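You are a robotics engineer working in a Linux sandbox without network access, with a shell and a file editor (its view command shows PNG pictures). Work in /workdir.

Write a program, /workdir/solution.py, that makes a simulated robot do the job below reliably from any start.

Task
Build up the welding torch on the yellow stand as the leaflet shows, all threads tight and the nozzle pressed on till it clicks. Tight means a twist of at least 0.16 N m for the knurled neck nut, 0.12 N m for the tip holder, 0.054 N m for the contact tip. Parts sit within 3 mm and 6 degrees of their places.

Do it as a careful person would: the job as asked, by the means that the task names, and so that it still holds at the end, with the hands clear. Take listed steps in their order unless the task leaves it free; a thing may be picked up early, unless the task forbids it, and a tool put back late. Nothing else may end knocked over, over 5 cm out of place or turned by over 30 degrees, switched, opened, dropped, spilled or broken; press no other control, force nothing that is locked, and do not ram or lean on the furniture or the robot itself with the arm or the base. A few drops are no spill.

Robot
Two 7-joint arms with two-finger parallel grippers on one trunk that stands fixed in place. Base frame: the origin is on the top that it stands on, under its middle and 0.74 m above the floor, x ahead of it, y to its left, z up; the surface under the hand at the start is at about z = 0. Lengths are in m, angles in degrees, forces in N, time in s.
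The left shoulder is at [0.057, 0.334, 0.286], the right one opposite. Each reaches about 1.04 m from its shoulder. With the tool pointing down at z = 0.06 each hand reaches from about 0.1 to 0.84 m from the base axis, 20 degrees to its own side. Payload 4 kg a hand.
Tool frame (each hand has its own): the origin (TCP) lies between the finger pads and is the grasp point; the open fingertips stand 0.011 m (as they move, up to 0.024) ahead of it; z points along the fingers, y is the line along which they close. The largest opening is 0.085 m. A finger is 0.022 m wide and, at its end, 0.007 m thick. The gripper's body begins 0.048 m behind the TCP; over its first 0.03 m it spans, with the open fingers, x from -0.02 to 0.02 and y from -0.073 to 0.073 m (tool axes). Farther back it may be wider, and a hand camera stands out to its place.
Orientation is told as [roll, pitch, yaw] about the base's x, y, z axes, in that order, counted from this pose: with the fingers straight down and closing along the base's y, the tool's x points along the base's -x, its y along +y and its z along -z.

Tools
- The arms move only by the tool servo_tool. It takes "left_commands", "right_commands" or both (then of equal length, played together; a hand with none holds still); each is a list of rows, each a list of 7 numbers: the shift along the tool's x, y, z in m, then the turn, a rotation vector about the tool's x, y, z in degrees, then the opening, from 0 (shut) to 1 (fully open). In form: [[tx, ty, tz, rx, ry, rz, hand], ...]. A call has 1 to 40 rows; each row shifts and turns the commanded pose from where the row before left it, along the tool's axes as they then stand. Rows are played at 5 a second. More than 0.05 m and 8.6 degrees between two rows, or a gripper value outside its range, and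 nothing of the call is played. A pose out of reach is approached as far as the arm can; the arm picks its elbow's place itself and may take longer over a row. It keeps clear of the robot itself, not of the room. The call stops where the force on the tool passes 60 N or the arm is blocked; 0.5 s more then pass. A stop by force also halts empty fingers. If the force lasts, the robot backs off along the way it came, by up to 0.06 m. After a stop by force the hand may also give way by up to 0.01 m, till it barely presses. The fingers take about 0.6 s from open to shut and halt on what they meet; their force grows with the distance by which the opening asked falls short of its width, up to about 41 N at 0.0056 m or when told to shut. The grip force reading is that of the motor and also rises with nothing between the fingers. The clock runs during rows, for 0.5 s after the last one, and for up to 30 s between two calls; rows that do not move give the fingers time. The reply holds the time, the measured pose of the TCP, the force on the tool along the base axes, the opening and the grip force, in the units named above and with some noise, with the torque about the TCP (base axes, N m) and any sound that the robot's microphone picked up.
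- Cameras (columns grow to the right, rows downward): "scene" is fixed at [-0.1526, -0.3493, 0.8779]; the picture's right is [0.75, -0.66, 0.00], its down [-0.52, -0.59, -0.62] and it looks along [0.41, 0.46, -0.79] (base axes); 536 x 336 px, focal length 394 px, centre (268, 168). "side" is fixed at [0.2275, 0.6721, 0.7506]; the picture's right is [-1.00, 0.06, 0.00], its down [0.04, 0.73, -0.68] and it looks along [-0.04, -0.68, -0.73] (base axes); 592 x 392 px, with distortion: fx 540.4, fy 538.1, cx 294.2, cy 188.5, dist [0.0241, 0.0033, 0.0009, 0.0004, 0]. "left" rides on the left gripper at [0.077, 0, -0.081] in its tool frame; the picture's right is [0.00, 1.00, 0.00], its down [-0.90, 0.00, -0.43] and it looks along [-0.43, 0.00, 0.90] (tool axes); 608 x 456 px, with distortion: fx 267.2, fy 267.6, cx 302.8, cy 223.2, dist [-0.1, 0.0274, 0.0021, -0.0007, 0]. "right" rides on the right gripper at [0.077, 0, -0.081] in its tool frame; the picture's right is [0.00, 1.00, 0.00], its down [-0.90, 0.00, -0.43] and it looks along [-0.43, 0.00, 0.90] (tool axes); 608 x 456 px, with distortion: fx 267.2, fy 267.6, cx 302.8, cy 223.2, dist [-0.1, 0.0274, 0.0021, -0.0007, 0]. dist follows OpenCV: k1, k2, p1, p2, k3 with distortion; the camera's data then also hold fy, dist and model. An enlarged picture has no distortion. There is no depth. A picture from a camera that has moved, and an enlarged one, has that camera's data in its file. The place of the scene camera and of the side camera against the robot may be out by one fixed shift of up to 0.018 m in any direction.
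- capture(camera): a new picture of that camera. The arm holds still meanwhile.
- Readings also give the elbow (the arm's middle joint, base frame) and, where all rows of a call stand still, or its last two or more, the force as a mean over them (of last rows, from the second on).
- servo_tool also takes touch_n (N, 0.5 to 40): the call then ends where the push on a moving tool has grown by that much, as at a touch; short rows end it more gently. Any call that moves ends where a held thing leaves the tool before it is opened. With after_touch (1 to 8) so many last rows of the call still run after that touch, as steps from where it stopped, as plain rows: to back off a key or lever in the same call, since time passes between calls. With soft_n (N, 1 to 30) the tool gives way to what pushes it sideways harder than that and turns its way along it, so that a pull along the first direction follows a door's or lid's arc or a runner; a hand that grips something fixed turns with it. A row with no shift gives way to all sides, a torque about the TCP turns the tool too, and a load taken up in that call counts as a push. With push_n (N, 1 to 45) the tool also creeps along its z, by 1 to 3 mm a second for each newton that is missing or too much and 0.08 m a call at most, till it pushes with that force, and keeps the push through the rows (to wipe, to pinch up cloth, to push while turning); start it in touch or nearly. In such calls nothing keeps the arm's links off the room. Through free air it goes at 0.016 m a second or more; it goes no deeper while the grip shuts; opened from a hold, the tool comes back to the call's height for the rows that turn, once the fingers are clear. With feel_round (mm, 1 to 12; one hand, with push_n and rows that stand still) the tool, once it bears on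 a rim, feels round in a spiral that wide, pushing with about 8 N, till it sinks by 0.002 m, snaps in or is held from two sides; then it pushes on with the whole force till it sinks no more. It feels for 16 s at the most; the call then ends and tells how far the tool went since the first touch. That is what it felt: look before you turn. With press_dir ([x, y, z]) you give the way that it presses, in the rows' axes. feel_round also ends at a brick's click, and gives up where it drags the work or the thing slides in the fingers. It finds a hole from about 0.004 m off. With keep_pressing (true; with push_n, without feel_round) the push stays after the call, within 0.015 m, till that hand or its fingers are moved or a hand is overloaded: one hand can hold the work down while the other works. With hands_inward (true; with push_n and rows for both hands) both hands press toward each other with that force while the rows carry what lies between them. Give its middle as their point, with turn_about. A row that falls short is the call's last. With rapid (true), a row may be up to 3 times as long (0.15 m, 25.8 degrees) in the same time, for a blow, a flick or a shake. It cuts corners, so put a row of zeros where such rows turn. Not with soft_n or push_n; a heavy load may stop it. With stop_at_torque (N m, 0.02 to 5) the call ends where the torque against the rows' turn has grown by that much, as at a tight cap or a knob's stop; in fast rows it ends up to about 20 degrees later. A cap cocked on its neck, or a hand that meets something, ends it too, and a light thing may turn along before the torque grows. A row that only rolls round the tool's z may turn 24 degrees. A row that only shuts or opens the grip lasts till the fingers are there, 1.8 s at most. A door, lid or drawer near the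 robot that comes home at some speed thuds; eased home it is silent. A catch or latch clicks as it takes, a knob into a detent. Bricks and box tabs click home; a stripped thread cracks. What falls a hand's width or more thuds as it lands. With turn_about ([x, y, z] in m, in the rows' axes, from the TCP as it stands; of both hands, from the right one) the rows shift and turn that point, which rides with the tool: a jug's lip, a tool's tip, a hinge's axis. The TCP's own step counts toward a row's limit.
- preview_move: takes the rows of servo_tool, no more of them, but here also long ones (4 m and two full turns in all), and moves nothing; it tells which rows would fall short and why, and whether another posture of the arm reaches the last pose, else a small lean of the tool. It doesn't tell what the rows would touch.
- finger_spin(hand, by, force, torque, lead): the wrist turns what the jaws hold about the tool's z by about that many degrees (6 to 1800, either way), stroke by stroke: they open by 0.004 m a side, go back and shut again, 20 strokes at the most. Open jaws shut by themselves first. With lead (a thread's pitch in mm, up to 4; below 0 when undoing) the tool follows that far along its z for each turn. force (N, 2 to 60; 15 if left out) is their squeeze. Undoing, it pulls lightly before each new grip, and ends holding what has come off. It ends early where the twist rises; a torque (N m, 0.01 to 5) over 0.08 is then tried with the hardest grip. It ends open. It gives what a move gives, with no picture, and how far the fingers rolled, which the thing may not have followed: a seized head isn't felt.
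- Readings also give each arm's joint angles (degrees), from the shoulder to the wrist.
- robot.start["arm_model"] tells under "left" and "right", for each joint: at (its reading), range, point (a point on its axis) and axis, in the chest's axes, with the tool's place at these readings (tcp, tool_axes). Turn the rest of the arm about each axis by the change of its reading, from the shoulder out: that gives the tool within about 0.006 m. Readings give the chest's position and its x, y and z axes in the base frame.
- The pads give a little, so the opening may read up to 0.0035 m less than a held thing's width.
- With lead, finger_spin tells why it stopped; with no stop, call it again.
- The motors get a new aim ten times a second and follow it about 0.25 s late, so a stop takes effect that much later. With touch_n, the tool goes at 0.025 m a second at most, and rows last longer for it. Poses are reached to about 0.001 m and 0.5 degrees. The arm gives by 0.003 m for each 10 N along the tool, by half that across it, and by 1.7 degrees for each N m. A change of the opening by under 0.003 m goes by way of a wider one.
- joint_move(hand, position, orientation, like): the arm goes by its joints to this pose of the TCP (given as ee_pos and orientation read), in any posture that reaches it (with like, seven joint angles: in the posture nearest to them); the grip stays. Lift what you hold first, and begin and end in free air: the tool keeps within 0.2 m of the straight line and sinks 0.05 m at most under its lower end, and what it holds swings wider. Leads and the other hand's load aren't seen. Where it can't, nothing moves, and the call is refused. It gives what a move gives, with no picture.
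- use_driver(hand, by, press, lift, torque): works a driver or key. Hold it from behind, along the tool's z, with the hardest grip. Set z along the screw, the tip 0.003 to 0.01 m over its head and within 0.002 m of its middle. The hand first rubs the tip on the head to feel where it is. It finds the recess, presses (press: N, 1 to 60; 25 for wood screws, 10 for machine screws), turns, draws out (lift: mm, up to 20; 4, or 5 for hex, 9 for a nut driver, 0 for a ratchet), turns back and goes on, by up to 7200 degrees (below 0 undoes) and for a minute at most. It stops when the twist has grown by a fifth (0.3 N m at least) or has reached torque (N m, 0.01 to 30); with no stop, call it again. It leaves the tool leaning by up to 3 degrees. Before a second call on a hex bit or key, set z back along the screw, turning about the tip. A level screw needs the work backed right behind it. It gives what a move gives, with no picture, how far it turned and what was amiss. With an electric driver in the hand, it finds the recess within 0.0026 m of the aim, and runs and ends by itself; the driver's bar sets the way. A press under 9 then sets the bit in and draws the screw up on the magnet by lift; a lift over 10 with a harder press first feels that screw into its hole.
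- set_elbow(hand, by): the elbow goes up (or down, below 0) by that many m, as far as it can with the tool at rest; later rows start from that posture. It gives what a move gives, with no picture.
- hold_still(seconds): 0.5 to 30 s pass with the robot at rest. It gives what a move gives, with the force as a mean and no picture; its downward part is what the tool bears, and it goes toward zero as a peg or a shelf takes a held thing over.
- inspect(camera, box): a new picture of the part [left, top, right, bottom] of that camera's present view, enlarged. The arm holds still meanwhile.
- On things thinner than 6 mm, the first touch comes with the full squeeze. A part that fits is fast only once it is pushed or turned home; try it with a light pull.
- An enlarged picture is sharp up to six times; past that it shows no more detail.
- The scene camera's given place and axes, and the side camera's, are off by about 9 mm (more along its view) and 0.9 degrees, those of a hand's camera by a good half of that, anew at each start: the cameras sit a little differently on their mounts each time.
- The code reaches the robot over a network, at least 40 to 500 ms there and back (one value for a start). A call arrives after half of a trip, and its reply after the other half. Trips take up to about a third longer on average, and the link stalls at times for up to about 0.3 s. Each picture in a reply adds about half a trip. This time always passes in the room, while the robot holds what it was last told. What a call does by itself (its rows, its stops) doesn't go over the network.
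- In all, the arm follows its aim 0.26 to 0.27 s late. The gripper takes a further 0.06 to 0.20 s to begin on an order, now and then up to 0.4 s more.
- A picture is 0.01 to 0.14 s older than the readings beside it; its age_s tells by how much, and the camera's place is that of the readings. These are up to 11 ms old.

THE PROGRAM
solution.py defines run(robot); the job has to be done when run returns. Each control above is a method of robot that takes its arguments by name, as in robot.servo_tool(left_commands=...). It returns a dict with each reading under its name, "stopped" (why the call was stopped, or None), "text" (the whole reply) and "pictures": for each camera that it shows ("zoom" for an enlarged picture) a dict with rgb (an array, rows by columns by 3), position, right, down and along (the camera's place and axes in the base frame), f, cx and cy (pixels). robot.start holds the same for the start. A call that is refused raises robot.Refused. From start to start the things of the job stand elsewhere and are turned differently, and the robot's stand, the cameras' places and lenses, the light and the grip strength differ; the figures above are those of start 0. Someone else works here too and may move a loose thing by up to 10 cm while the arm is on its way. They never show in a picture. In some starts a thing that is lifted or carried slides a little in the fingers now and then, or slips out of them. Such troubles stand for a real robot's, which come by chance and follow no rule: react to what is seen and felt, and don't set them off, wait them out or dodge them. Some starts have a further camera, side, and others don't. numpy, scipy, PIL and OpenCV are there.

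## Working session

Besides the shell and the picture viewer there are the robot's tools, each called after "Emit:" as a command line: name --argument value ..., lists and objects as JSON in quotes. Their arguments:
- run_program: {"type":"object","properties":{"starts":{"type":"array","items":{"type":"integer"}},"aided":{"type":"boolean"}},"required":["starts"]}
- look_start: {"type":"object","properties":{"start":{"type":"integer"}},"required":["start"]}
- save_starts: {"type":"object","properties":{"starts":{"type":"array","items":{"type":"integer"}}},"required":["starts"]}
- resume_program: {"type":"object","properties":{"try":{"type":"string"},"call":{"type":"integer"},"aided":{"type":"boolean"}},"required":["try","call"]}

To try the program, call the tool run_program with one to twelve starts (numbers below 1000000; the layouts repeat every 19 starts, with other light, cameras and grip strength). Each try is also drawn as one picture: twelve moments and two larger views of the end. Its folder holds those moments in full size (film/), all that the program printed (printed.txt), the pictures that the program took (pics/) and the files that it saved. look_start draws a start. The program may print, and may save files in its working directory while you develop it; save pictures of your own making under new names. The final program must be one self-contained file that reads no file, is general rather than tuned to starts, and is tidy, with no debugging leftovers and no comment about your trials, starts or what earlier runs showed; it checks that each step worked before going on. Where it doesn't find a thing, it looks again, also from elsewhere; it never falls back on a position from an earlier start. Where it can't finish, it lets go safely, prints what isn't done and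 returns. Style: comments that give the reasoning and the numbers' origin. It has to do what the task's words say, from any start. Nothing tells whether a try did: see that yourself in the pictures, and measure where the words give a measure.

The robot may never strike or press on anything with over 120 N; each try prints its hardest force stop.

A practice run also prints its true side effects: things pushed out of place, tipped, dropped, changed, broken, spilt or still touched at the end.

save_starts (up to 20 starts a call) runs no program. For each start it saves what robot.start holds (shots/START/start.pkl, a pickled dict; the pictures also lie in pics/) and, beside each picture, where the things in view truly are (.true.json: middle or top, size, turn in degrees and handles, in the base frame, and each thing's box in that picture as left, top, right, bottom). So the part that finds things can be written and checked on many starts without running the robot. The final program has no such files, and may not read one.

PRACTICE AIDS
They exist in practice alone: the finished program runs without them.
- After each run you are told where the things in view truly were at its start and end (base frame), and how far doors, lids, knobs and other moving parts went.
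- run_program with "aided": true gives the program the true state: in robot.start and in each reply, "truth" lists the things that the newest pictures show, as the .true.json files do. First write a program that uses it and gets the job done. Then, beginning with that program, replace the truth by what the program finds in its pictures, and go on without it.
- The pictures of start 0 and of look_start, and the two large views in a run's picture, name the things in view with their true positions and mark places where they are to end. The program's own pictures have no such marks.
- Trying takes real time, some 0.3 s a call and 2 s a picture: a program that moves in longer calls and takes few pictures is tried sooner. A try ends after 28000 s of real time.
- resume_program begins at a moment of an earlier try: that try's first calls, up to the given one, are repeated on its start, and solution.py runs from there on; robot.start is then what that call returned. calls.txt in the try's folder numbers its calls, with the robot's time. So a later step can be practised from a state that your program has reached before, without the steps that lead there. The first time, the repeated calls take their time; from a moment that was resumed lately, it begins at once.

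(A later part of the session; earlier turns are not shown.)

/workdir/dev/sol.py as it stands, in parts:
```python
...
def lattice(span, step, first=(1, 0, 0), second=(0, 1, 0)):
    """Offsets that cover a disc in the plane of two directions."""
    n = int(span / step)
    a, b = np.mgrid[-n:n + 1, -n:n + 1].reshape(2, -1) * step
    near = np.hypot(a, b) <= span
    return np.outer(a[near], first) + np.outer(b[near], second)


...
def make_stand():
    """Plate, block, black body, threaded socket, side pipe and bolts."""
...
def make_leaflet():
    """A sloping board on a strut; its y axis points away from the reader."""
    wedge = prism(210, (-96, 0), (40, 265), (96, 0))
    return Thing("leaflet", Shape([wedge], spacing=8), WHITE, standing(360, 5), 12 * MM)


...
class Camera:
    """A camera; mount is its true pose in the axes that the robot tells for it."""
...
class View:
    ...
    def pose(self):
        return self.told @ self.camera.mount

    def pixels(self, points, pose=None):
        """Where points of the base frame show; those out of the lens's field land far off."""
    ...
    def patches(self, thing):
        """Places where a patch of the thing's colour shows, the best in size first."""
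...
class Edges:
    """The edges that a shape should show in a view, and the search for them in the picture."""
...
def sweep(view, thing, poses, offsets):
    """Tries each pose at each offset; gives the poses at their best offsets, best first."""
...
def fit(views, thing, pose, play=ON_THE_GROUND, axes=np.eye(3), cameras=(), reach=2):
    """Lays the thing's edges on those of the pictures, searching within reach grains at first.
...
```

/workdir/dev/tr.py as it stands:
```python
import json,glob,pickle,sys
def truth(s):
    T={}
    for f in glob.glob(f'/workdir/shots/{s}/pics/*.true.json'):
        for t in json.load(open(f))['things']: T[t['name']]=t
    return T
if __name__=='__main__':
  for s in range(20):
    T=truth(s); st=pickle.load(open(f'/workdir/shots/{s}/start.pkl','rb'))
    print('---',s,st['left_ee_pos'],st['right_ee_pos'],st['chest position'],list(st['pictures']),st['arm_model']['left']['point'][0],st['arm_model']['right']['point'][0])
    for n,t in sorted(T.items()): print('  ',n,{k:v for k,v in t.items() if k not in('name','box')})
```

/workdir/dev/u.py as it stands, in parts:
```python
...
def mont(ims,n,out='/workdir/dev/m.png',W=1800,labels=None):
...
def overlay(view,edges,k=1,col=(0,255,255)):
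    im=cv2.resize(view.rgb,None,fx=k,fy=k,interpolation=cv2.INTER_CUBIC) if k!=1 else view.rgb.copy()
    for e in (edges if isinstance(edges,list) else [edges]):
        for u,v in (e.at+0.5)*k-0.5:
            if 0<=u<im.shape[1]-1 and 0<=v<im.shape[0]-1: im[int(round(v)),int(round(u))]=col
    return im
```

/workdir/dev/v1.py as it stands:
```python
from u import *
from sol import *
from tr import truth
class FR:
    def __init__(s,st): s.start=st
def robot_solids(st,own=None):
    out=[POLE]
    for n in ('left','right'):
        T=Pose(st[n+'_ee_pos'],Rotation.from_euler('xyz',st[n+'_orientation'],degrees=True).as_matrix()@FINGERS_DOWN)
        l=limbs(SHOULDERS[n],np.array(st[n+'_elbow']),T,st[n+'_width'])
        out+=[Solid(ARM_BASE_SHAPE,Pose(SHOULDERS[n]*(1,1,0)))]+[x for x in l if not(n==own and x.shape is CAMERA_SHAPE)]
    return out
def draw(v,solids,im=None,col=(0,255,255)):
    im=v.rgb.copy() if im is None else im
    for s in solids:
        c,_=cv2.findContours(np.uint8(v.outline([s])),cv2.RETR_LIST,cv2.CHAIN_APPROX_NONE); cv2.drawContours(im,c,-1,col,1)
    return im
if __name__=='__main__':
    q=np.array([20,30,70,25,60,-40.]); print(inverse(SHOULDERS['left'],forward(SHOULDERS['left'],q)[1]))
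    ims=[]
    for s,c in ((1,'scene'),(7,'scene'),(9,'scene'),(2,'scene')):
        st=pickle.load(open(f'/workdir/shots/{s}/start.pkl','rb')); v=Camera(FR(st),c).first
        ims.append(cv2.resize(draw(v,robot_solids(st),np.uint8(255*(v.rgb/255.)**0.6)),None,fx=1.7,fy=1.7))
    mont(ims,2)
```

```bash
cd /workdir/dev; cat > v3.py <<'EOF'
from v1 import *
import time
stand=make_stand(); leaf=make_leaflet(); ims=[]; out={}; lab=[]
for s in (0,1,5,6,9,12,13,16,17,2):
    st=pickle.load(open(f'/workdir/shots/{s}/start.pkl','rb')); T=truth(s)
    v=Camera(FR(st),'scene').first; v.screens=robot_solids(st)
    p=v.patches(stand)[0]
    c=sweep(v,stand,stand.rests,p*(1,1,0)+lattice(0.04,0.004))
    f=max((fit([v],stand,x) for x in c[:3]),key=lambda f:f.support)
    k=5; u,w=np.int32(v.pixels(f.pose(stand.shape.middle))*k)
    for im in (overlay(v,[],k),overlay(v,Edges(v,stand.shape,f.pose),k)):
        ims.append(im[max(0,w-200):w+200,u-200:u+200]); lab.append(f'{s} {f.support:.2f}')
mont(ims,4,W=1600,labels=lab)
EOF
python3 v3.py; python3 -c "
from tr import *
for s in range(19):
    T=truth(s); print(s,[(n[-6:],t['size']) for n,t in sorted(T.items()) if n!='leaflet'])"
```

```text
0 [('ct tip', [0.01, 0.01, 0.032]), ('ffuser', [0.019, 0.019, 0.014]), ('nozzle', [0.027, 0.027, 0.067]), ('ulator', [0.027, 0.027, 0.014]), ('ck nut', [0.038, 0.038, 0.019]), (' block', [0.12, 0.06, 0.024]), ('holder', [0.016, 0.018, 0.028]), ('h neck', [0.022, 0.022, 0.11])]
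1 [('ct tip', [0.01, 0.01, 0.032]), ('ffuser', [0.019, 0.019, 0.014]), ('nozzle', [0.027, 0.027, 0.067]), ('ulator', [0.027, 0.027, 0.014]), ('ck nut', [0.038, 0.038, 0.019]), ('holder', [0.016, 0.018, 0.028]), ('h neck', [0.022, 0.022, 0.11])]
2 [('ct tip', [0.01, 0.01, 0.032]), ('ffuser', [0.019, 0.019, 0.014]), ('nozzle', [0.027, 0.027, 0.067]), ('ulator', [0.027, 0.027, 0.014]), ('ck nut', [0.038, 0.038, 0.019]), (' block', [0.12, 0.06, 0.024]), ('holder', [0.016, 0.018, 0.028]), ('h neck', [0.022, 0.022, 0.11])]
3 [('ct tip', [0.01, 0.01, 0.032]), ('ffuser', [0.019, 0.019, 0.014]), ('nozzle', [0.027, 0.027, 0.067]), ('ulator', [0.027, 0.027, 0.014]), ('ck nut', [0.038, 0.038, 0.019]), (' block', [0.12, 0.06, 0.024]), ('holder', [0.016, 0.018, 0.028]), ('h neck', [0.022, 0.022, 0.11])]
4 [('ct tip', [0.01, 0.01, 0.032]), ('ffuser', [0.019, 0.019, 0.014]), ('nozzle', [0.027, 0.027, 0.067]), ('ulator', [0.027, 0.027, 0.014]), ('ck nut', [0.038, 0.038, 0.019]), (' block', [0.12, 0.06, 0.024]), ('holder', [0.016, 0.018, 0.028]), ('h neck', [0.022, 0.022, 0.11])]
5 [('ct tip', [0.01, 0.01, 0.032]), ('ffuser', [0.019, 0.019, 0.014]), ('nozzle', [0.027, 0.027, 0.067]), ('ulator', [0.027, 0.027, 0.014]), ('ck nut', [0.038, 0.038, 0.019]), ('holder', [0.016, 0.018, 0.028]), ('h neck', [0.022, 0.022, 0.11])]
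6 [('ct tip', [0.01, 0.01, 0.032]), ('ffuser', [0.019, 0.019, 0.014]), ('nozzle', [0.027, 0.027, 0.067]), ('ulator', [0.027, 0.027, 0.014]), ('ck nut', [0.038, 0.038, 0.019]), (' block', [0.12, 0.06, 0.024]), ('holder', [0.016, 0.018, 0.028]), ('h neck', [0.022, 0.022, 0.11])]
7 [('ct tip', [0.01, 0.01, 0.032]), ('ffuser', [0.019, 0.019, 0.014]), ('nozzle', [0.027, 0.027, 0.067]), ('ulator', [0.027, 0.027, 0.014]), ('ck nut', [0.038, 0.038, 0.019]), (' block', [0.12, 0.06, 0.024]), ('holder', [0.016, 0.018, 0.028]), ('h neck', [0.022, 0.022, 0.11])]
8 [('ct tip', [0.01, 0.01, 0.032]), ('ffuser', [0.019, 0.019, 0.014]), ('nozzle', [0.027, 0.027, 0.067]), ('ulator', [0.027, 0.027, 0.014]), ('ck nut', [0.038, 0.038, 0.019]), ('holder', [0.016, 0.018, 0.028]), ('h neck', [0.022, 0.022, 0.11])]
9 [('ct tip', [0.01, 0.01, 0.032]), ('ffuser', [0.019, 0.019, 0.014]), ('nozzle', [0.027, 0.027, 0.067]), ('ulator', [0.027, 0.027, 0.014]), ('ck nut', [0.038, 0.038, 0.019]), ('holder', [0.016, 0.018, 0.028]), ('h neck', [0.022, 0.022, 0.11])]
10 [('ct tip', [0.01, 0.01, 0.032]), ('ffuser', [0.019, 0.019, 0.014]), ('nozzle', [0.027, 0.027, 0.067]), ('ulator', [0.027, 0.027, 0.014]), ('ck nut', [0.038, 0.038, 0.019]), (' block', [0.12, 0.06, 0.024]), ('holder', [0.016, 0.018, 0.028]), ('h neck', [0.022, 0.022, 0.11])]
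11 [('ct tip', [0.01, 0.01, 0.032]), ('ffuser', [0.019, 0.019, 0.014]), ('nozzle', [0.027, 0.027, 0.067]), ('ulator', [0.027, 0.027, 0.014]), ('ck nut', [0.038, 0.038, 0.019]), ('holder', [0.016, 0.018, 0.028]), ('h neck', [0.022, 0.022, 0.11])]
12 [('ct tip', [0.01, 0.01, 0.032]), ('ffuser', [0.019, 0.019, 0.014]), ('nozzle', [0.027, 0.027, 0.067]), ('ulator', [0.027, 0.027, 0.014]), ('ck nut', [0.038, 0.038, 0.019]), (' block', [0.12, 0.06, 0.024]), ('holder', [0.016, 0.018, 0.028]), ('h neck', [0.022, 0.022, 0.11])]
13 [('ct tip', [0.01, 0.01, 0.032]), ('ffuser', [0.019, 0.019, 0.014]), ('nozzle', [0.027, 0.027, 0.067]), ('ulator', [0.027, 0.027, 0.014]), ('ck nut', [0.038, 0.038, 0.019]), (' block', [0.12, 0.06, 0.024]), ('holder', [0.016, 0.018, 0.028]), ('h neck', [0.022, 0.022, 0.11])]
14 [('ct tip', [0.01, 0.01, 0.032]), ('ffuser', [0.019, 0.019, 0.014]), ('nozzle', [0.027, 0.027, 0.067]), ('ulator', [0.027, 0.027, 0.014]), ('ck nut', [0.038, 0.038, 0.019]), ('holder', [0.016, 0.018, 0.028]), ('h neck', [0.022, 0.022, 0.11])]
15 [('ct tip', [0.01, 0.01, 0.032]), ('ffuser', [0.019, 0.019, 0.014]), ('nozzle', [0.027, 0.027, 0.067]), ('ulator', [0.027, 0.027, 0.014]), ('ck nut', [0.038, 0.038, 0.019]), (' block', [0.12, 0.06, 0.024]), ('holder', [0.016, 0.018, 0.028]), ('h neck', [0.022, 0.022, 0.11])]
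16 [('ct tip', [0.01, 0.01, 0.032]), ('ffuser', [0.019, 0.019, 0.014]), ('nozzle', [0.027, 0.027, 0.067]), ('ulator', [0.027, 0.027, 0.014]), ('ck nut', [0.038, 0.038, 0.019]), (' block', [0.12, 0.06, 0.024]), ('holder', [0.016, 0.018, 0.028]), ('h neck', [0.022, 0.022, 0.11])]
17 [('ct tip', [0.01, 0.01, 0.032]), ('ffuser', [0.019, 0.019, 0.014]), ('nozzle', [0.027, 0.027, 0.067]), ('ulator', [0.027, 0.027, 0.014]), ('ck nut', [0.038, 0.038, 0.019]), (' block', [0.12, 0.06, 0.024]), ('holder', [0.016, 0.018, 0.028]), ('h neck', [0.022, 0.022, 0.11])]
18 [('ct tip', [0.01, 0.01, 0.032]), ('ffuser', [0.019, 0.019, 0.014]), ('nozzle', [0.027, 0.027, 0.067]), ('ulator', [0.027, 0.027, 0.014]), ('ck nut', [0.038, 0.038, 0.019]), ('holder', [0.016, 0.018, 0.028]), ('h neck', [0.022, 0.022, 0.11])]
```

View /workdir/dev/m.png

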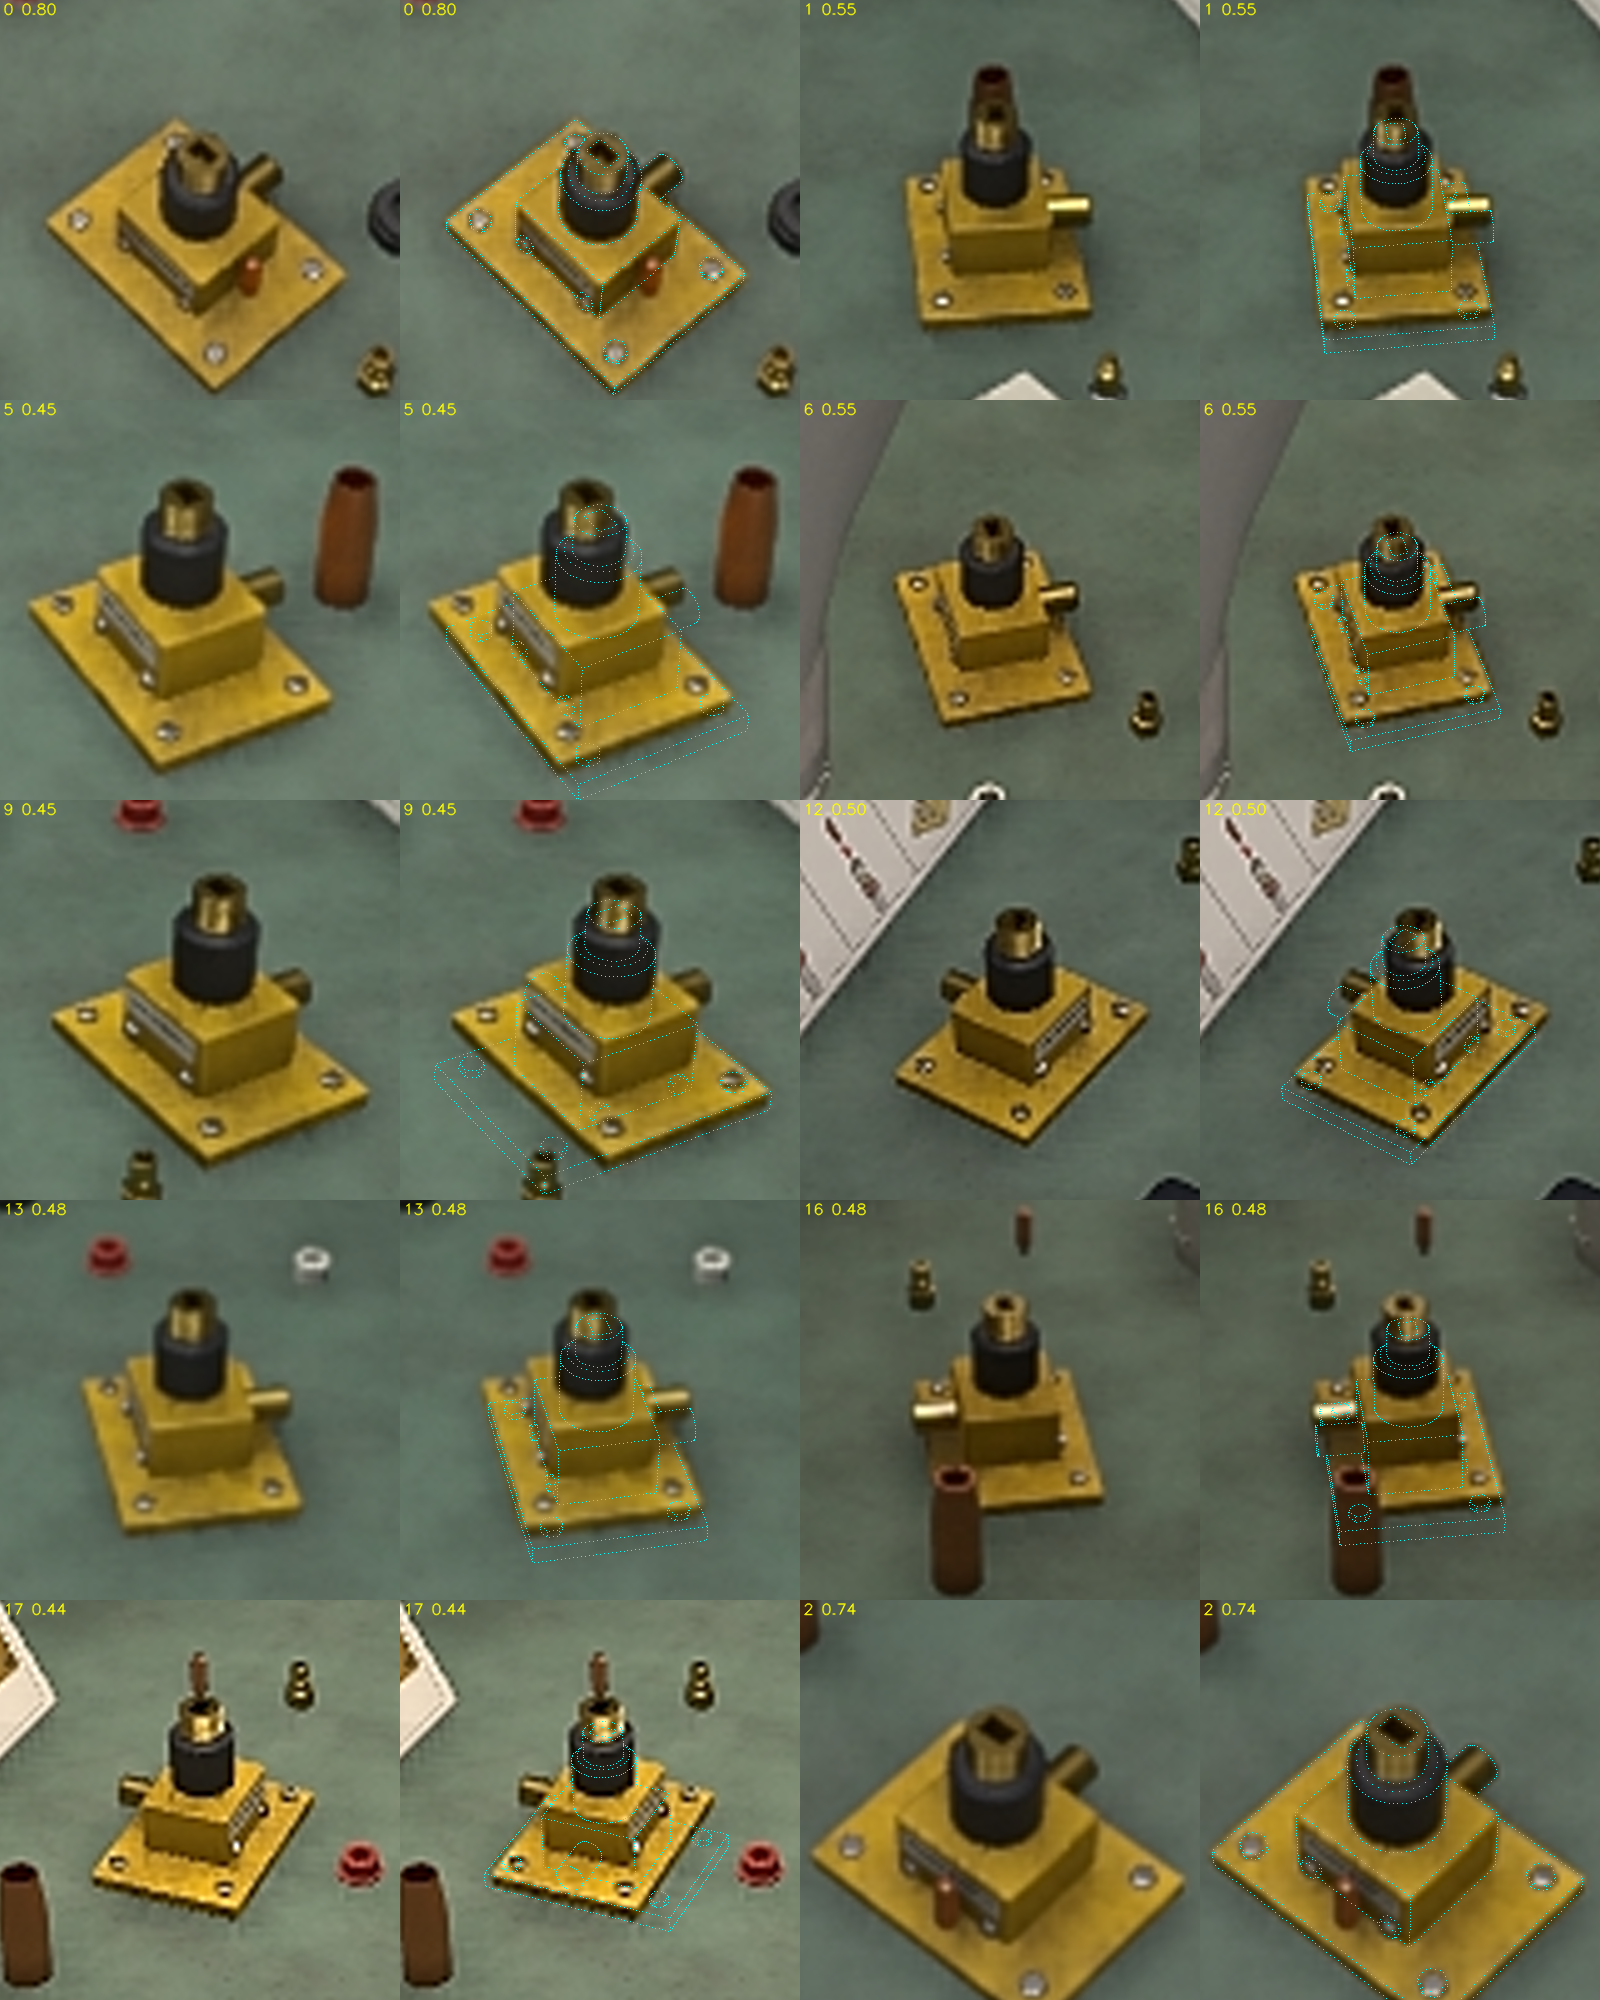

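```bash
cd /workdir/dev; for i in 4 5 6 8 9 10 11; do echo "#### t$i"; cat t$i.py; done; cut -c1-230 ../runs/006_start2/printed.txt | head -50
```

```text
#### t4
def arc(B,deg,c,dz=0,step=8,**k):
    n=int(np.ceil(abs(deg)/step)); ax=B.aR.T@Z
    rows=[[*(ax*dz/n),*(ax*deg/n),B.grip]]*n
    r=B.servo(rows,turn_about=(B.aR.T@(c-B.ap)).tolist(),**k); B.show(f'arc {deg}',r)
    Q=rz(np.radians(deg)); B.ap=c+Q@(B.ap-c)+Z*dz; B.aR=Q@B.aR
    if r['stopped']: B.sync()
    return r
def run(robot):
    A=Arm2(robot,'right');B=Arm2(robot,'left')
    pic=robot.capture(camera='side')['pictures']['side']
    p=np.array([0.4,-0.3,0.2]); v=pic['position']-p-[0,0,0.05]; v/=np.linalg.norm(v)
    z=-Z+v*v[2]; z/=np.linalg.norm(z)
    for R,w in ((np.c_[np.cross(v,z),v,z],0.045),(np.c_[-v,np.cross(z,-v),z],0.045),(np.c_[-v,np.cross(z,-v),z],0.012)):
        A.jm(p,R); A.fingers(w)
        LOG.append(dict(tag='grip',p=A.p,R=A.R,w=A.w,zoom=zoomfix(robot,pic,'side',p-z*0.1,1.9)['pictures']['zoom']))
    save()
    A.jm([0.45,-0.55,0.4],down(180))
    N=np.array([0.2019,-0.266,0.0]);R=tilt(255,-38)
    off=Z*0.0095-R[:,2]*ext(0.038)+R[:,2]*np.array([1,1,0])*0.008
    B.jm(N+off+Z*0.25,R); B.fingers(0.06); B.dz(-0.2); shot(B,N+Z*0.01,4,'nut'); B.dz(-0.05,step=0.01,touch_n=5)
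    B.fingers(0); side(robot,N); B.dz(0.22); shot(B,B.p-off,3,'nut held')
    R2=tilt(265,-38); off2=R2@R.T@off
    B.go(S+off2+Z*0.21,R2); side(robot,S+Z*0.19); shot(B,B.p-off2,3,'nut held')
    B.go(S+off2+Z*0.13,step=0.005,touch_n=5); side(robot,S+Z*0.15,3)
    B.go(S+off2+Z*0.085,step=0.005,touch_n=5); side(robot,S+Z*0.15,3,'scene'); side(robot,S+Z*0.1);shot(B,B.p-off2,3,'nut on')
    save()
#### t5
def run(robot):
    A=Arm2(robot,'right');B=Arm2(robot,'left'); print(list(robot.start))
    B.grip=0;B.show('h',robot.hold_still(seconds=0.5));B.sync()
    S[0]=0.4396
    pd=(B.R.T@-Z).tolist()
    B.still(push_n=5,feel_round=3,press_dir=pd,tag='feel'); side(robot,S+Z*0.15,3)
    B.dz(0.11-B.p[2],step=0.005,touch_n=3); side(robot,S+Z*0.15,3,'scene'); side(robot,S+Z*0.1);shot(B,S+Z*0.1,3,'nut on')
    c=S+Z*0.1
    for i in range(4):
        r=arc(B,-50 if i==0 else -90,c,dz=-0.0008,stop_at_torque=0.25)
        side(robot,S+Z*0.1)
        if r['stopped']: break
        B.fingers(0.05); arc(B,90,c); B.fingers(0)
    shot(B,S+Z*0.1,3,'nut on')
    save()
#### t6
def run(robot):
    B=Arm2(robot,'left'); B.grip=0
    c=S+Z*0.1
    def pose(yaw,z):
        R=tilt(yaw,-38); return S+Z*z+Z*0.008-R[:,2]*ext(0.038)+R[:,2]*np.array([1,1,0])*0.008,R
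    z=0.0915
    B.fingers(0.05);B.go(*pose(-50,z)); B.fingers(0)
    for i in range(20):
        r=arc(B,-96,c,dz=-0.0004,stop_at_torque=0.15); z-=0.0004
        if i%3==0 or r['stopped']: tru(robot,'nut')
        if r['stopped']: break
        B.fingers(0.05); arc(B,96,c); B.fingers(0)
    print('tz',[tz(B) for i in range(3)],B.last['text'])
    B.show('hold',robot.hold_still(seconds=3)); print(B.last['text'])
    y=B.rpy[2]; B.fingers(0.05); arc(B,-50-y,c); B.go(*pose(-50,z)); print('open',[tz(B) for i in range(3)]); B.fingers(0);print('shut',[tz(B) for i in range(3)])
    for i in range(14):
        arc(B,-6,c,step=2); print('tz',[tz(B) for i in range(2)]); tru(robot,'nut')
#### t8
def run(robot):
    A=Arm2(robot,'right')
    for i in range(3):
        r=robot.finger_spin(hand='right',by=360,force=15,torque=0.2,lead=1.25); A.show('spin',r); print(A.extra(r)); print({k:v for k,v in r.items() if not k.startswith(('left','right','chest','text','truth','pictures'))}); tru(robot,'holder')
        if r['stopped'] or r.get('fingers rolled',360)<350: break
    A.sync(); A.fingers(0.04);A.dz(0.06); shot(A,S+Z*0.2,5,'holder done'); side(robot,S+Z*0.19);A.dz(0.04)
    A.jm([0.3,-0.1,0.33],down(220))
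    off=pick(A,[0.2237,-0.041,0],220,0.019,0.004,'diffuser')
    A.go(S+off+Z*0.27);A.go(S+off+Z*0.218); shot(A,S+Z*0.215,3,'dif over'); tru(robot,'dif')
    A.go(S+off+Z*0.17,step=0.003,touch_n=2); shot(A,S+Z*0.2,3,'dif on'); tru(robot,'dif')
    A.fingers(0.04);A.dz(0.06); shot(A,S+Z*0.2,5,'dif done'); side(robot,S+Z*0.2);A.dz(0.04)
    off=pick(A,[0.445,-0.145,0.01],260,0.010,0.016,'tip')
    A.go(S+off+Z*0.27);A.go(S+off+Z*0.218); shot(A,S+Z*0.215,3,'tip over'); tru(robot,'contact')
    A.go(S+off+Z*0.19,step=0.002,touch_n=2); shot(A,S+Z*0.215,3,'tip on'); side(robot,S+Z*0.21)
    save()
#### t9
def roll(A,deg,dz=0,step=24):
    n=int(np.ceil(abs(deg)/step)); return [[0,0,dz/n,0,0,deg/n,A.grip]]*n
def run(robot):
    A=Arm2(robot,'right')
    P=np.array([0.4450,-0.1450,0.01]); w=0.01
    R=tilt(87,-30)
    off=Z*0.014-R[:,2]*(ext(w))-np.array([0,0.0035,0])
    A.jm(P+off+Z*0.27-[0,0.05,0],R); A.fingers(0.022)
    A.go(P+off-R[:,2]*0.08); shot(A,P+Z*0.016,6,'tip'); A.go(P+off,step=0.005,touch_n=4); A.fingers(0); off=A.p-P; shot(A,P+Z*0.016,3,'tip held'); tru(robot,'contact')
    A.go(A.ap-R[:,2]*0.08);A.dz(0.3-A.p[2])
    A.go(S+off+Z*0.26);shot(A,A.p-off+Z*0.012,5,'tip in hand');A.go(S+off+Z*0.218); shot(A,S+Z*0.22,3,'tip over'); tru(robot,'contact')
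    A.go(S+off+Z*0.19,step=0.002,touch_n=2); shot(A,S+Z*0.22,3,'tip on'); side(robot,S+Z*0.21)
    A.fingers(0.025); tru(robot,'contact'); A.go(A.ap-R[:,2]*0.05); shot(A,S+Z*0.22,4,'tip left'); side(robot,S+Z*0.21)
    A.dz(0.03)
    A.jm(S+Z*0.31,down(350))
    A.go(S+Z*(0.222+ext(w)),step=0.005,touch_n=3); A.fingers(0); shot(A,S+Z*0.22,3,'tip regrip'); tru(robot,'contact')
    save()
    for i in range(8):
        A.grip=0
        r=A.servo([[0]*7]+roll(A,288,0.0008),stop_at_torque=0.07); A.show('roll',r); tru(robot,'contact')
        if r['stopped']: print(r['stopped']); break
        A.grip=0.02/0.085
        r=A.servo([[0]*6+[A.grip]]+roll(A,-288)); A.show('back',r)
#### t10
def run(robot):
    A=Arm2(robot,'right')
    A.grip=0
    for st in (0.07,0.07,0.1,0.13,0.16,0.2):
        r=A.servo(roll(A,12,0,1.5),stop_at_torque=st); A.show(f'roll {st}',r); tru(robot,'contact,holder')
        print([A.servo([[0]*7])['right_torque'][2] for i in range(4)])
        A.fingers(0.02);A.servo(roll(A,-10,0,8));A.fingers(0)
    A.fingers(0.03);A.sync();A.dz(0.06); shot(A,S+Z*0.22,5,'tip done')
    A.jm(S+Z*0.31,down(66))
    for st in (12,14,16):
        A.show(f'back {st}',A.servo(roll(A,-280,0,st)));A.show('fw',A.servo(roll(A,280,0,st)))
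    A.jm(S+Z*0.31,down(200))
    P=np.array([0.2870,-0.0740,0]);w=0.0268;h=0.02+ext(w)
    A.go(P+Z*0.31); A.fingers(0.045); A.go(P+Z*(h+0.07)); shot(A,P+Z*0.04,4,'noz'); A.go(P+Z*h,step=0.01,touch_n=4); A.fingers(0); off=A.p-P; A.dz(0.26); shot(A,A.p,2.5,'noz held')
    A.go(S+off+Z*0.26);A.go(S+off+Z*0.245); shot(A,S+Z*0.25,2.5,'noz over'); tru(robot,'noz')
    A.go(S+off+Z*0.17,step=0.004,touch_n=3); shot(A,S+Z*0.2,2.5,'noz on'); tru(robot,'noz')
    for i in range(8):
        r=A.dz(-0.0015); r=A.still(3); print(r['right_mean force']); tru(robot,'noz')
        if A.F[2]>30: break
    A.fingers(0.05);A.dz(0.07); shot(A,S+Z*0.2,4,'noz done'); side(robot,S+Z*0.2)
    save()
#### t11
def mt(A,n=8):
    v=[A.robot.hold_still(seconds=0.5)['right_torque'][2] for i in range(n)]; print('   Tz',v,round(np.mean(v),3))
def run(robot):
    A=Arm2(robot,'right')
    A.show('elbow',robot.set_elbow(hand='right',by=0.3)); A.sync()
    mt(A)
    A.go(S+Z*0.2405); A.fingers(0)
    for i in range(4):
        r=A.servo([[0,0,-0.002,0,0,0,0]]+[[0]*7]*3); print('pull',A.p,r['right_mean force'],r['stopped'])
    for h in (0.2405,0.25):
      A.fingers(0.02); A.go(S+Z*h,down(120)); A.fingers(0)
      for rate,st in ((1,0.09),(4,0.09),(4,0.11),(8,0.11),(8,0.14)):
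        r=A.servo(roll(A,rate*10,0,rate),stop_at_torque=st); print(h,rate,st,A.T,A.gf,r['stopped']); 
        if not r['stopped']: mt(A,6)
        A.fingers(0.02);A.sync();A.go(S+Z*h,down(120));A.fingers(0)
    A.fingers(0.02); A.go(S+Z*0.2405,down(120))
    for i in range(2):
        r=robot.finger_spin(hand='right',by=60,force=60,torque=0.2,lead=1.0); A.show('spin',r); tru(robot,'contact,holder')
right jm [ 0.4 -0.3  0.2] err [ 0.  -0.3  0.2] [0.1 0.2 0.2] like [  0.  46.   0.  77.  -6. 105. -96.] q [1.2, 46.2, 2.1, 76.4, -6.2, 105.3, -94.9] t 65.1 None []
fingers [ 0.4    -0.3003  0.2003] [48.0, -0.1, 83.1] q7 -94.9 F [0.7 0.3 0. ] T [-0.02, 0.0, 0.02] w 0.0448 gf 0.0 t 66.2 None []
right jm [ 0.4 -0.3  0.2] err [ 0.   0.4 -0.2] [ 0.2 -0.   0. ] like [  0.  46.   0.  77.  -6. 105.  -6.] q [-0.2, 46.2, -0.4, 76.6, -5.3, 104.9, -6.2] t 72.2 None []
fingers [ 0.4    -0.2996  0.1999] [-0.2, -47.9, 173.2] q7 -6.2 F [-0.4  0.6 -0.4] T [0.03, 0.0, 0.03] w 0.0448 gf 0.0 t 73.3 None []
right jm [ 0.4 -0.3  0.2] err [ 0.   0.4 -0.2] [ 0.1 -0.   0.1] like [  0.  46.   0.  77.  -6. 105.  -6.] q [-0.2, 46.2, -0.4, 76.6, -5.4, 104.9, -6.2] t 74.9 None []
fingers [ 0.4    -0.2995  0.1998] [-0.2, -47.9, 173.2] q7 -6.2 F [ 0.7 -0.1  0.2] T [0.03, 0.02, -0.01] w 0.0118 gf 0.0 t 76.4 None []
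right jm [ 0.45 -0.55  0.4 ] err [-0.8  0.   0.5] [0.1 0.  0.1] like [-29.  19.   0.  67.   0.  95.  29.] q [-28.3, 18.5, 2.2, 66.9, -0.8, 94.7, 30.4] t 79.8 None []
left jm [ 0.2043 -0.2572  0.2775] err [0.1 0.2 0. ] [-0.1 -0.1 -0. ] like [  64.   24.    0.   94.  -40.   38. -112.] q [63.5, 23.9, -0.8, 94.6, -40.2, 38.0, -111.9] t 85.8 None []
fingers [ 0.2041 -0.257   0.2772] [0.1, -38.2, -105.2] q7 -111.8 F [ 0.3 -0.6  0.1] T [0.01, 0.05, 0.01] w 0.0603 gf 0.0 t 87.3 None []
go err [-1.  -0.3  0.2] [ 0.2033 -0.2575  0.0777] [0.2, -38.2, -105.3] q7 -73.6 F [ 0.5 -0.3 -0.2] T [-0.01, -0.01, 0.0] w 0.0603 gf 0.0 t 89.1 None []
go err [-0.8 -0.2 -0.1] [ 0.2035 -0.2574  0.0274] [0.1, -38.2, -105.1] q7 -70.5 F [ 0.2 -0.9  0.6] T [-0.05, 0.02, 0.0] w 0.0603 gf 0.1 t 93.1 None []
fingers [ 0.2036 -0.2575  0.0277] [0.1, -38.2, -105.2] q7 -70.6 F [ 0.7  0.1 -0.4] T [0.02, -0.02, -0.01] w 0.0369 gf 32.0 t 95.0 None []
TRUTH [('knurled neck nut', [0.202, -0.266, 0.01], -86.0, 0, [0.0, 0.019])]
go err [-0.3 -0.1  1. ] [ 0.204  -0.2573  0.2485] [0.1, -38.1, -105.2] q7 -106.2 F [ 0.8  0.  -0.3] T [0.01, -0.03, 0.03] w 0.0369 gf 31.0 t 98.0 None []
go err [-2.  -0.9 -0.7] [ 0.4378 -0.1013  0.2368] [0.2, -38.1, -95.3] q7 -84.4 F [-0.6  0.1 -0.4] T [0.01, 0.0, 0.0] w 0.0369 gf 31.6 t 102.4 None []
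TRUTH [('torch neck', [0.44, -0.11, 0.138], -1.0, 0, [0.083, 0.193]), ('knurled neck nut', [0.437, -0.11, 0.219], -76.0, 0, [0.209, 0.228])]
go err [-0.5 -0.3 28.8] [ 0.4393 -0.1007  0.1863] [0.2, -38.1, -95.3] q7 -76.6 F [0.4 0.  0.3] T [0.0, -0.01, -0.02] w 0.0369 gf 30.7 t 107.4 stopped in row 13 (left hand): the force on the tool changed by as much as was asked; th
TRUTH [('torch neck', [0.44, -0.11, 0.138], -2.0, 0, [0.083, 0.193]), ('knurled neck nut', [0.439, -0.11, 0.169], -77.0, 2, [0.158, 0.179])]
go err [-0.4 -0.7 73.6] [ 0.4394 -0.1011  0.1861] [0.2, -38.1, -95.3] q7 -76.7 F [-0.3 -0.5  0.8] T [-0.01, 0.0, 0.01] w 0.0369 gf 30.9 t 109.3 stopped in row 3 (left hand): the force on the tool changed by as much as was asked; t
TRUTH [('torch neck', [0.44, -0.11, 0.138], -2.0, 0, [0.083, 0.193]), ('knurled neck nut', [0.439, -0.11, 0.168], -77.0, 2, [0.158, 0.179])]
TRUTH [('torch neck', [0.44, -0.11, 0.138], -2.0, 0, [0.083, 0.193]), ('knurled neck nut', [0.439, -0.11, 0.168], -77.0, 2, [0.158, 0.179])]
```

```bash
cd /workdir/runs; grep -E "^tz|TRUTH|open|shut|grew" 008_start2/printed.txt | cut -c1-170 | tail -38; echo; cat ../dev/t7.py; grep -E "TRUTH|spin" 009_start2/printed.txt | cut -c1-250 | tail -12;  head -8 010_start2/printed.txt | cut -c1-330; head -5 010_start2/calls.txt | cut -c1-200; ls 010_start2/pics | head -5; cat 010_start2/pics/$(ls 010_start2/pics | grep zoom.json | head -1) | tr -d ' \n'; df -h /workdir | tail -1
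```

```text
   TRUTH [('knurled neck nut', [0.44, -0.11, 0.101], -131.0, 0, [0.091, 0.11])]
   TRUTH [('knurled neck nut', [0.44, -0.11, 0.1], -46.0, 0, [0.09, 0.109])]
   TRUTH [('knurled neck nut', [0.44, -0.11, 0.098], 27.0, 0, [0.089, 0.108])]
arc -96 [ 0.4453 -0.0978  0.1175] [-0.6, -37.9, -112.9] F [-1.2  2.8 -0.2] T [-0.09, -0.21, 0.02] w 0.0369 gf 30.5 t 279.0 ['stopped in row 10 (left hand): the torque gre
   TRUTH [('knurled neck nut', [0.44, -0.11, 0.098], -126.0, 0, [0.088, 0.107])]
tz [np.float64(0.009), np.float64(-0.003), np.float64(0.038)] time: 285.8
open [np.float64(0.013), np.float64(-0.005), np.float64(0.049)]
shut [np.float64(0.136), np.float64(0.129), np.float64(0.083)]
tz [np.float64(0.499), np.float64(0.431)]
   TRUTH [('knurled neck nut', [0.44, -0.11, 0.098], -126.0, 0, [0.088, 0.107])]
tz [np.float64(0.31), np.float64(0.309)]
   TRUTH [('knurled neck nut', [0.44, -0.11, 0.098], -126.0, 0, [0.088, 0.107])]
tz [np.float64(0.283), np.float64(0.27)]
   TRUTH [('knurled neck nut', [0.44, -0.11, 0.098], -126.0, 0, [0.088, 0.107])]
tz [np.float64(0.136), np.float64(0.056)]
   TRUTH [('knurled neck nut', [0.44, -0.11, 0.098], -126.0, 0, [0.088, 0.107])]
tz [np.float64(0.201), np.float64(0.19)]
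   TRUTH [('knurled neck nut', [0.44, -0.11, 0.098], -126.0, 0, [0.088, 0.107])]
tz [np.float64(0.428), np.float64(0.349)]
   TRUTH [('knurled neck nut', [0.44, -0.11, 0.098], -126.0, 0, [0.088, 0.107])]
tz [np.float64(0.225), np.float64(0.114)]
   TRUTH [('knurled neck nut', [0.44, -0.11, 0.098], -126.0, 0, [0.088, 0.107])]
tz [np.float64(0.232), np.float64(0.242)]
   TRUTH [('knurled neck nut', [0.44, -0.11, 0.098], -126.0, 0, [0.088, 0.107])]
tz [np.float64(-0.055), np.float64(-0.186)]
   TRUTH [('knurled neck nut', [0.44, -0.11, 0.098], -126.0, 0, [0.088, 0.107])]
tz [np.float64(0.269), np.float64(0.432)]
   TRUTH [('knurled neck nut', [0.44, -0.11, 0.098], -126.0, 0, [0.088, 0.107])]
tz [np.float64(0.551), np.float64(0.293)]
   TRUTH [('knurled neck nut', [0.44, -0.11, 0.098], -126.0, 0, [0.088, 0.107])]
tz [np.float64(0.33), np.float64(0.332)]
   TRUTH [('knurled neck nut', [0.44, -0.11, 0.098], -126.0, 0, [0.088, 0.107])]
tz [np.float64(0.232), np.float64(0.137)]
   TRUTH [('knurled neck nut', [0.44, -0.11, 0.098], -126.0, 0, [0.088, 0.107])]
tz [np.float64(0.051), np.float64(-0.017)]
   TRUTH [('knurled neck nut', [0.44, -0.11, 0.098], -126.0, 0, [0.088, 0.107])]

def run(robot):
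    B=Arm2(robot,'left'); A=Arm2(robot,'right')
    B.fingers(0.055); B.go(B.p-B.R[:,2]*[1,1,0]*0.08); B.dz(0.2)
    B.jm([0.4,0.0,0.35],tilt(-100,-38))
    B.still(10)
    for i in range(3): B.dz(0.002,step=0.0002)
    for i in range(2): B.dz(0.02,step=0.002)
    B.show('elbow',robot.set_elbow(hand='left',by=0.3))
    B.show('elbow',robot.set_elbow(hand='left',by=0.3))
    for i in range(2): B.dz(-0.02,step=0.002)
    B.jm([0.35,0.25,0.45],down(180))
    A.jm([0.4,-0.3,0.3],down(200))
    off=pick(A,[0.282,-0.1366,0],200,0.021,0.004,'insulator')
    A.go(S+off+Z*0.27);A.go(S+off+Z*0.197); shot(A,S+Z*0.195,3,'ins over'); tru(robot,'ins')
    A.go(S+off+Z*0.16,step=0.003,touch_n=3); shot(A,S+Z*0.185,3,'ins on'); tru(robot,'ins')
    A.fingers(0.04);A.dz(0.06); shot(A,S+Z*0.185,5,'ins done'); side(robot,S+Z*0.18);A.dz(0.05)
    off=pick(A,[0.612,0.046,0],180,0.012,0.014,'holder')
    A.go(S+off+Z*0.27);A.go(S+off+Z*0.197); shot(A,S+Z*0.195,3,'holder over'); tru(robot,'holder')
    A.go(S+off+Z*0.18,step=0.002,touch_n=2); shot(A,S+Z*0.195,3,'holder on'); side(robot,S+Z*0.19)
    save()
    for i in range(4):
        r=robot.finger_spin(hand='right',by=360,force=15,torque=0.2,lead=1.25); A.show('spin',r); print(A.extra(r)); tru(robot,'holder')
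    side(robot,S+Z*0.19)
TRUTH [('torch neck', [0.44, -0.11, 0.138], 0.0, 0, [0.083, 0.193]), ('insulator', [0.44, -0.11, 0.179], -115.0, 0, [0.172, 0.186]), ('knurled neck nut', [0.44, -0.11, 0.098], -126.0, 0, [0.088, 0.107])]
   TRUTH [('tip holder', [0.441, -0.109, 0.21], 160.0, 0, [0.196, 0.224])]
TRUTH [('torch neck', [0.44, -0.11, 0.138], 0.0, 0, [0.083, 0.193]), ('insulator', [0.44, -0.109, 0.179], -115.0, 0, [0.172, 0.186]), ('knurled neck nut', [0.44, -0.11, 0.098], -126.0, 0, [0.088, 0.107]), ('tip holder', [0.441, -0.109, 0.205], 160.0,
spin [ 0.4398 -0.109   0.2299] [-0.1, 0.0, 0.8] F [ 0.5  0.5 -0.7] T [0.02, -0.01, 0.01] w 0.0186 gf 0.0 sw -38 q7 -175.6 t 438.7 ['fingers rolled: 360.0', 'strokes: 3']
   TRUTH [('tip holder', [0.44, -0.11, 0.204], 162.0, 0, [0.19, 0.218])]
spin [ 0.4396 -0.1083  0.2285] [-0.2, -0.1, 1.0] F [-0.1  0.2  0.5] T [0.0, 0.03, -0.02] w 0.0186 gf 0.1 sw -39 q7 -175.4 t 472.1 ['fingers rolled: 360.0', 'strokes: 3']
   TRUTH [('tip holder', [0.44, -0.11, 0.202], 165.0, 0, [0.188, 0.216])]
spin [ 0.4394 -0.1084  0.2274] [-0.2, -0.2, 0.8] F [ 0.6 -0.4  0.6] T [0.0, 0.01, -0.02] w 0.0186 gf 0.1 sw -39 q7 -175.6 t 505.8 ['fingers rolled: 360.0', 'strokes: 3']
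   TRUTH [('tip holder', [0.44, -0.11, 0.201], 166.0, 0, [0.187, 0.215])]
spin [ 0.4391 -0.108   0.2261] [-0.1, -0.4, 1.2] F [-0.7 -0.1  0. ] T [0.01, 0.0, -0.01] w 0.0191 gf 0.0 sw -38 q7 -175.3 t 539.1 ['fingers rolled: 360.0', 'strokes: 3']
   TRUTH [('tip holder', [0.44, -0.11, 0.2], 168.0, 0, [0.186, 0.214])]
TRUTH [('torch neck', [0.44, -0.11, 0.138], -2.0, 0, [0.083, 0.193]), ('insulator', [0.44, -0.11, 0.179], -118.0, 0, [0.172, 0.186]), ('knurled neck nut', [0.44, -0.11, 0.098], -126.0, 0, [0.088, 0.107]), ('tip holder', [0.44, -0.11, 0.2], 168.0, 0, 
spin [ 0.44   -0.109   0.2297] [-0.6, -0.5, 1.6] F [-0.5 -0.2 -0.2] T [-0.03, 0.0, 0.01] w 0.0186 gf 0.0 sw -39 q7 -175.3 t 587.0 ['fingers rolled: 360.0', 'strokes: 4']
['fingers rolled: 360.0', 'strokes: 4']
{'stopped': None, 'time': 587.0, 'fingers rolled': 360.0, 'strokes': 4}
   TRUTH [('tip holder', [0.44, -0.11, 0.2], 148.0, 0, [0.186, 0.214])]
spin [ 0.44   -0.1093  0.229 ] [0.3, 0.3, 117.8] F [ 0.6 -1.   0.3] T [0.01, 0.0, 0.01] w 0.0186 gf 0.0 sw -20 q7 -74.2 t 628.6 ['fingers rolled: 218.0', 'strokes: 4', 'stopped: it turns too hard, or the strokes slip, at about 0.15 N m']
['fingers rolled: 218.0', 'strokes: 4', 'stopped: it turns too hard, or the strokes slip, at about 0.15 N m']
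{'stopped': 'it turns too hard, or the strokes slip, at about 0.15 N m', 'time': 628.6, 'fingers rolled': 218.0, 'strokes': 4}
   TRUTH [('tip holder', [0.44, -0.11, 0.2], 146.0, 0, [0.186, 0.214])]
1 8.8 s joint_move
2 17.5 s joint_move
3 19.0 s servo_tool
4 20.6 s servo_tool
5 22.6 s servo_tool
272_zoom.json
272_zoom.png
275_side.json
275_side.png
278_side.json
{"position":[-0.0775,-0.2409,0.7822],"right":[0.2654,-0.9641,0.0],"down":[-0.747,-0.2056,-0.6322],"along":[0.6095,0.1678,-0.7748],"f":2528.5,"cx":264.3,"cy":322.4,"age_s":0.036}/dev/vda        252G  1.7G   80G   3% /
```

Emit:
save_starts --starts '[20,21,22,23,24,25,26,27,28,29,30,31,32,33,34,35,36,37,38,39]'

```text
shots/20: start.pkl, pics/000_scene.true.json, pics/000_right.true.json, pics/000_left.true.json, pics/000_side.true.json
shots/21: start.pkl, pics/000_scene.true.json, pics/000_right.true.json, pics/000_left.true.json, pics/000_side.true.json
shots/22: start.pkl, pics/000_scene.true.json, pics/000_right.true.json, pics/000_left.true.json, pics/000_side.true.json
shots/23: start.pkl, pics/000_scene.true.json, pics/000_right.true.json, pics/000_left.true.json, pics/000_side.true.json
shots/24: start.pkl, pics/000_scene.true.json, pics/000_right.true.json, pics/000_left.true.json, pics/000_side.true.json
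shots/25: start.pkl, pics/000_scene.true.json, pics/000_right.true.json, pics/000_left.true.json, pics/000_side.true.json
shots/26: start.pkl, pics/000_scene.true.json, pics/000_right.true.json, pics/000_left.true.json, pics/000_side.true.json
shots/27: start.pkl, pics/000_scene.true.json, pics/000_right.true.json, pics/000_left.true.json, pics/000_side.true.json
shots/28: start.pkl, pics/000_scene.true.json, pics/000_right.true.json, pics/000_left.true.json, pics/000_side.true.json
shots/29: start.pkl, pics/000_scene.true.json, pics/000_right.true.json, pics/000_left.true.json, pics/000_side.true.json
shots/30: start.pkl, pics/000_scene.true.json, pics/000_right.true.json, pics/000_left.true.json, pics/000_side.true.json
shots/31: start.pkl, pics/000_scene.true.json, pics/000_right.true.json, pics/000_left.true.json, pics/000_side.true.json
shots/32: start.pkl, pics/000_scene.true.json, pics/000_right.true.json, pics/000_left.true.json, pics/000_side.true.json
shots/33: start.pkl, pics/000_scene.true.json, pics/000_right.true.json, pics/000_left.true.json, pics/000_side.true.json
shots/34: start.pkl, pics/000_scene.true.json, pics/000_right.true.json, pics/000_left.true.json, pics/000_side.true.json
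shots/35: start.pkl, pics/000_scene.true.json, pics/000_right.true.json, pics/000_left.true.json, pics/000_side.true.json
shots/36: start.pkl, pics/000_scene.true.json, pics/000_right.true.json, pics/000_left.true.json, pics/000_side.true.json
shots/37: start.pkl, pics/000_scene.true.json, pics/000_right.true.json, pics/000_left.true.json, pics/000_side.true.json
shots/38: start.pkl, pics/000_scene.true.json, pics/000_right.true.json, pics/000_left.true.json, pics/000_side.true.json
shots/39: start.pkl, pics/000_scene.true.json, pics/000_right.true.json, pics/000_left.true.json, pics/000_side.true.json
```

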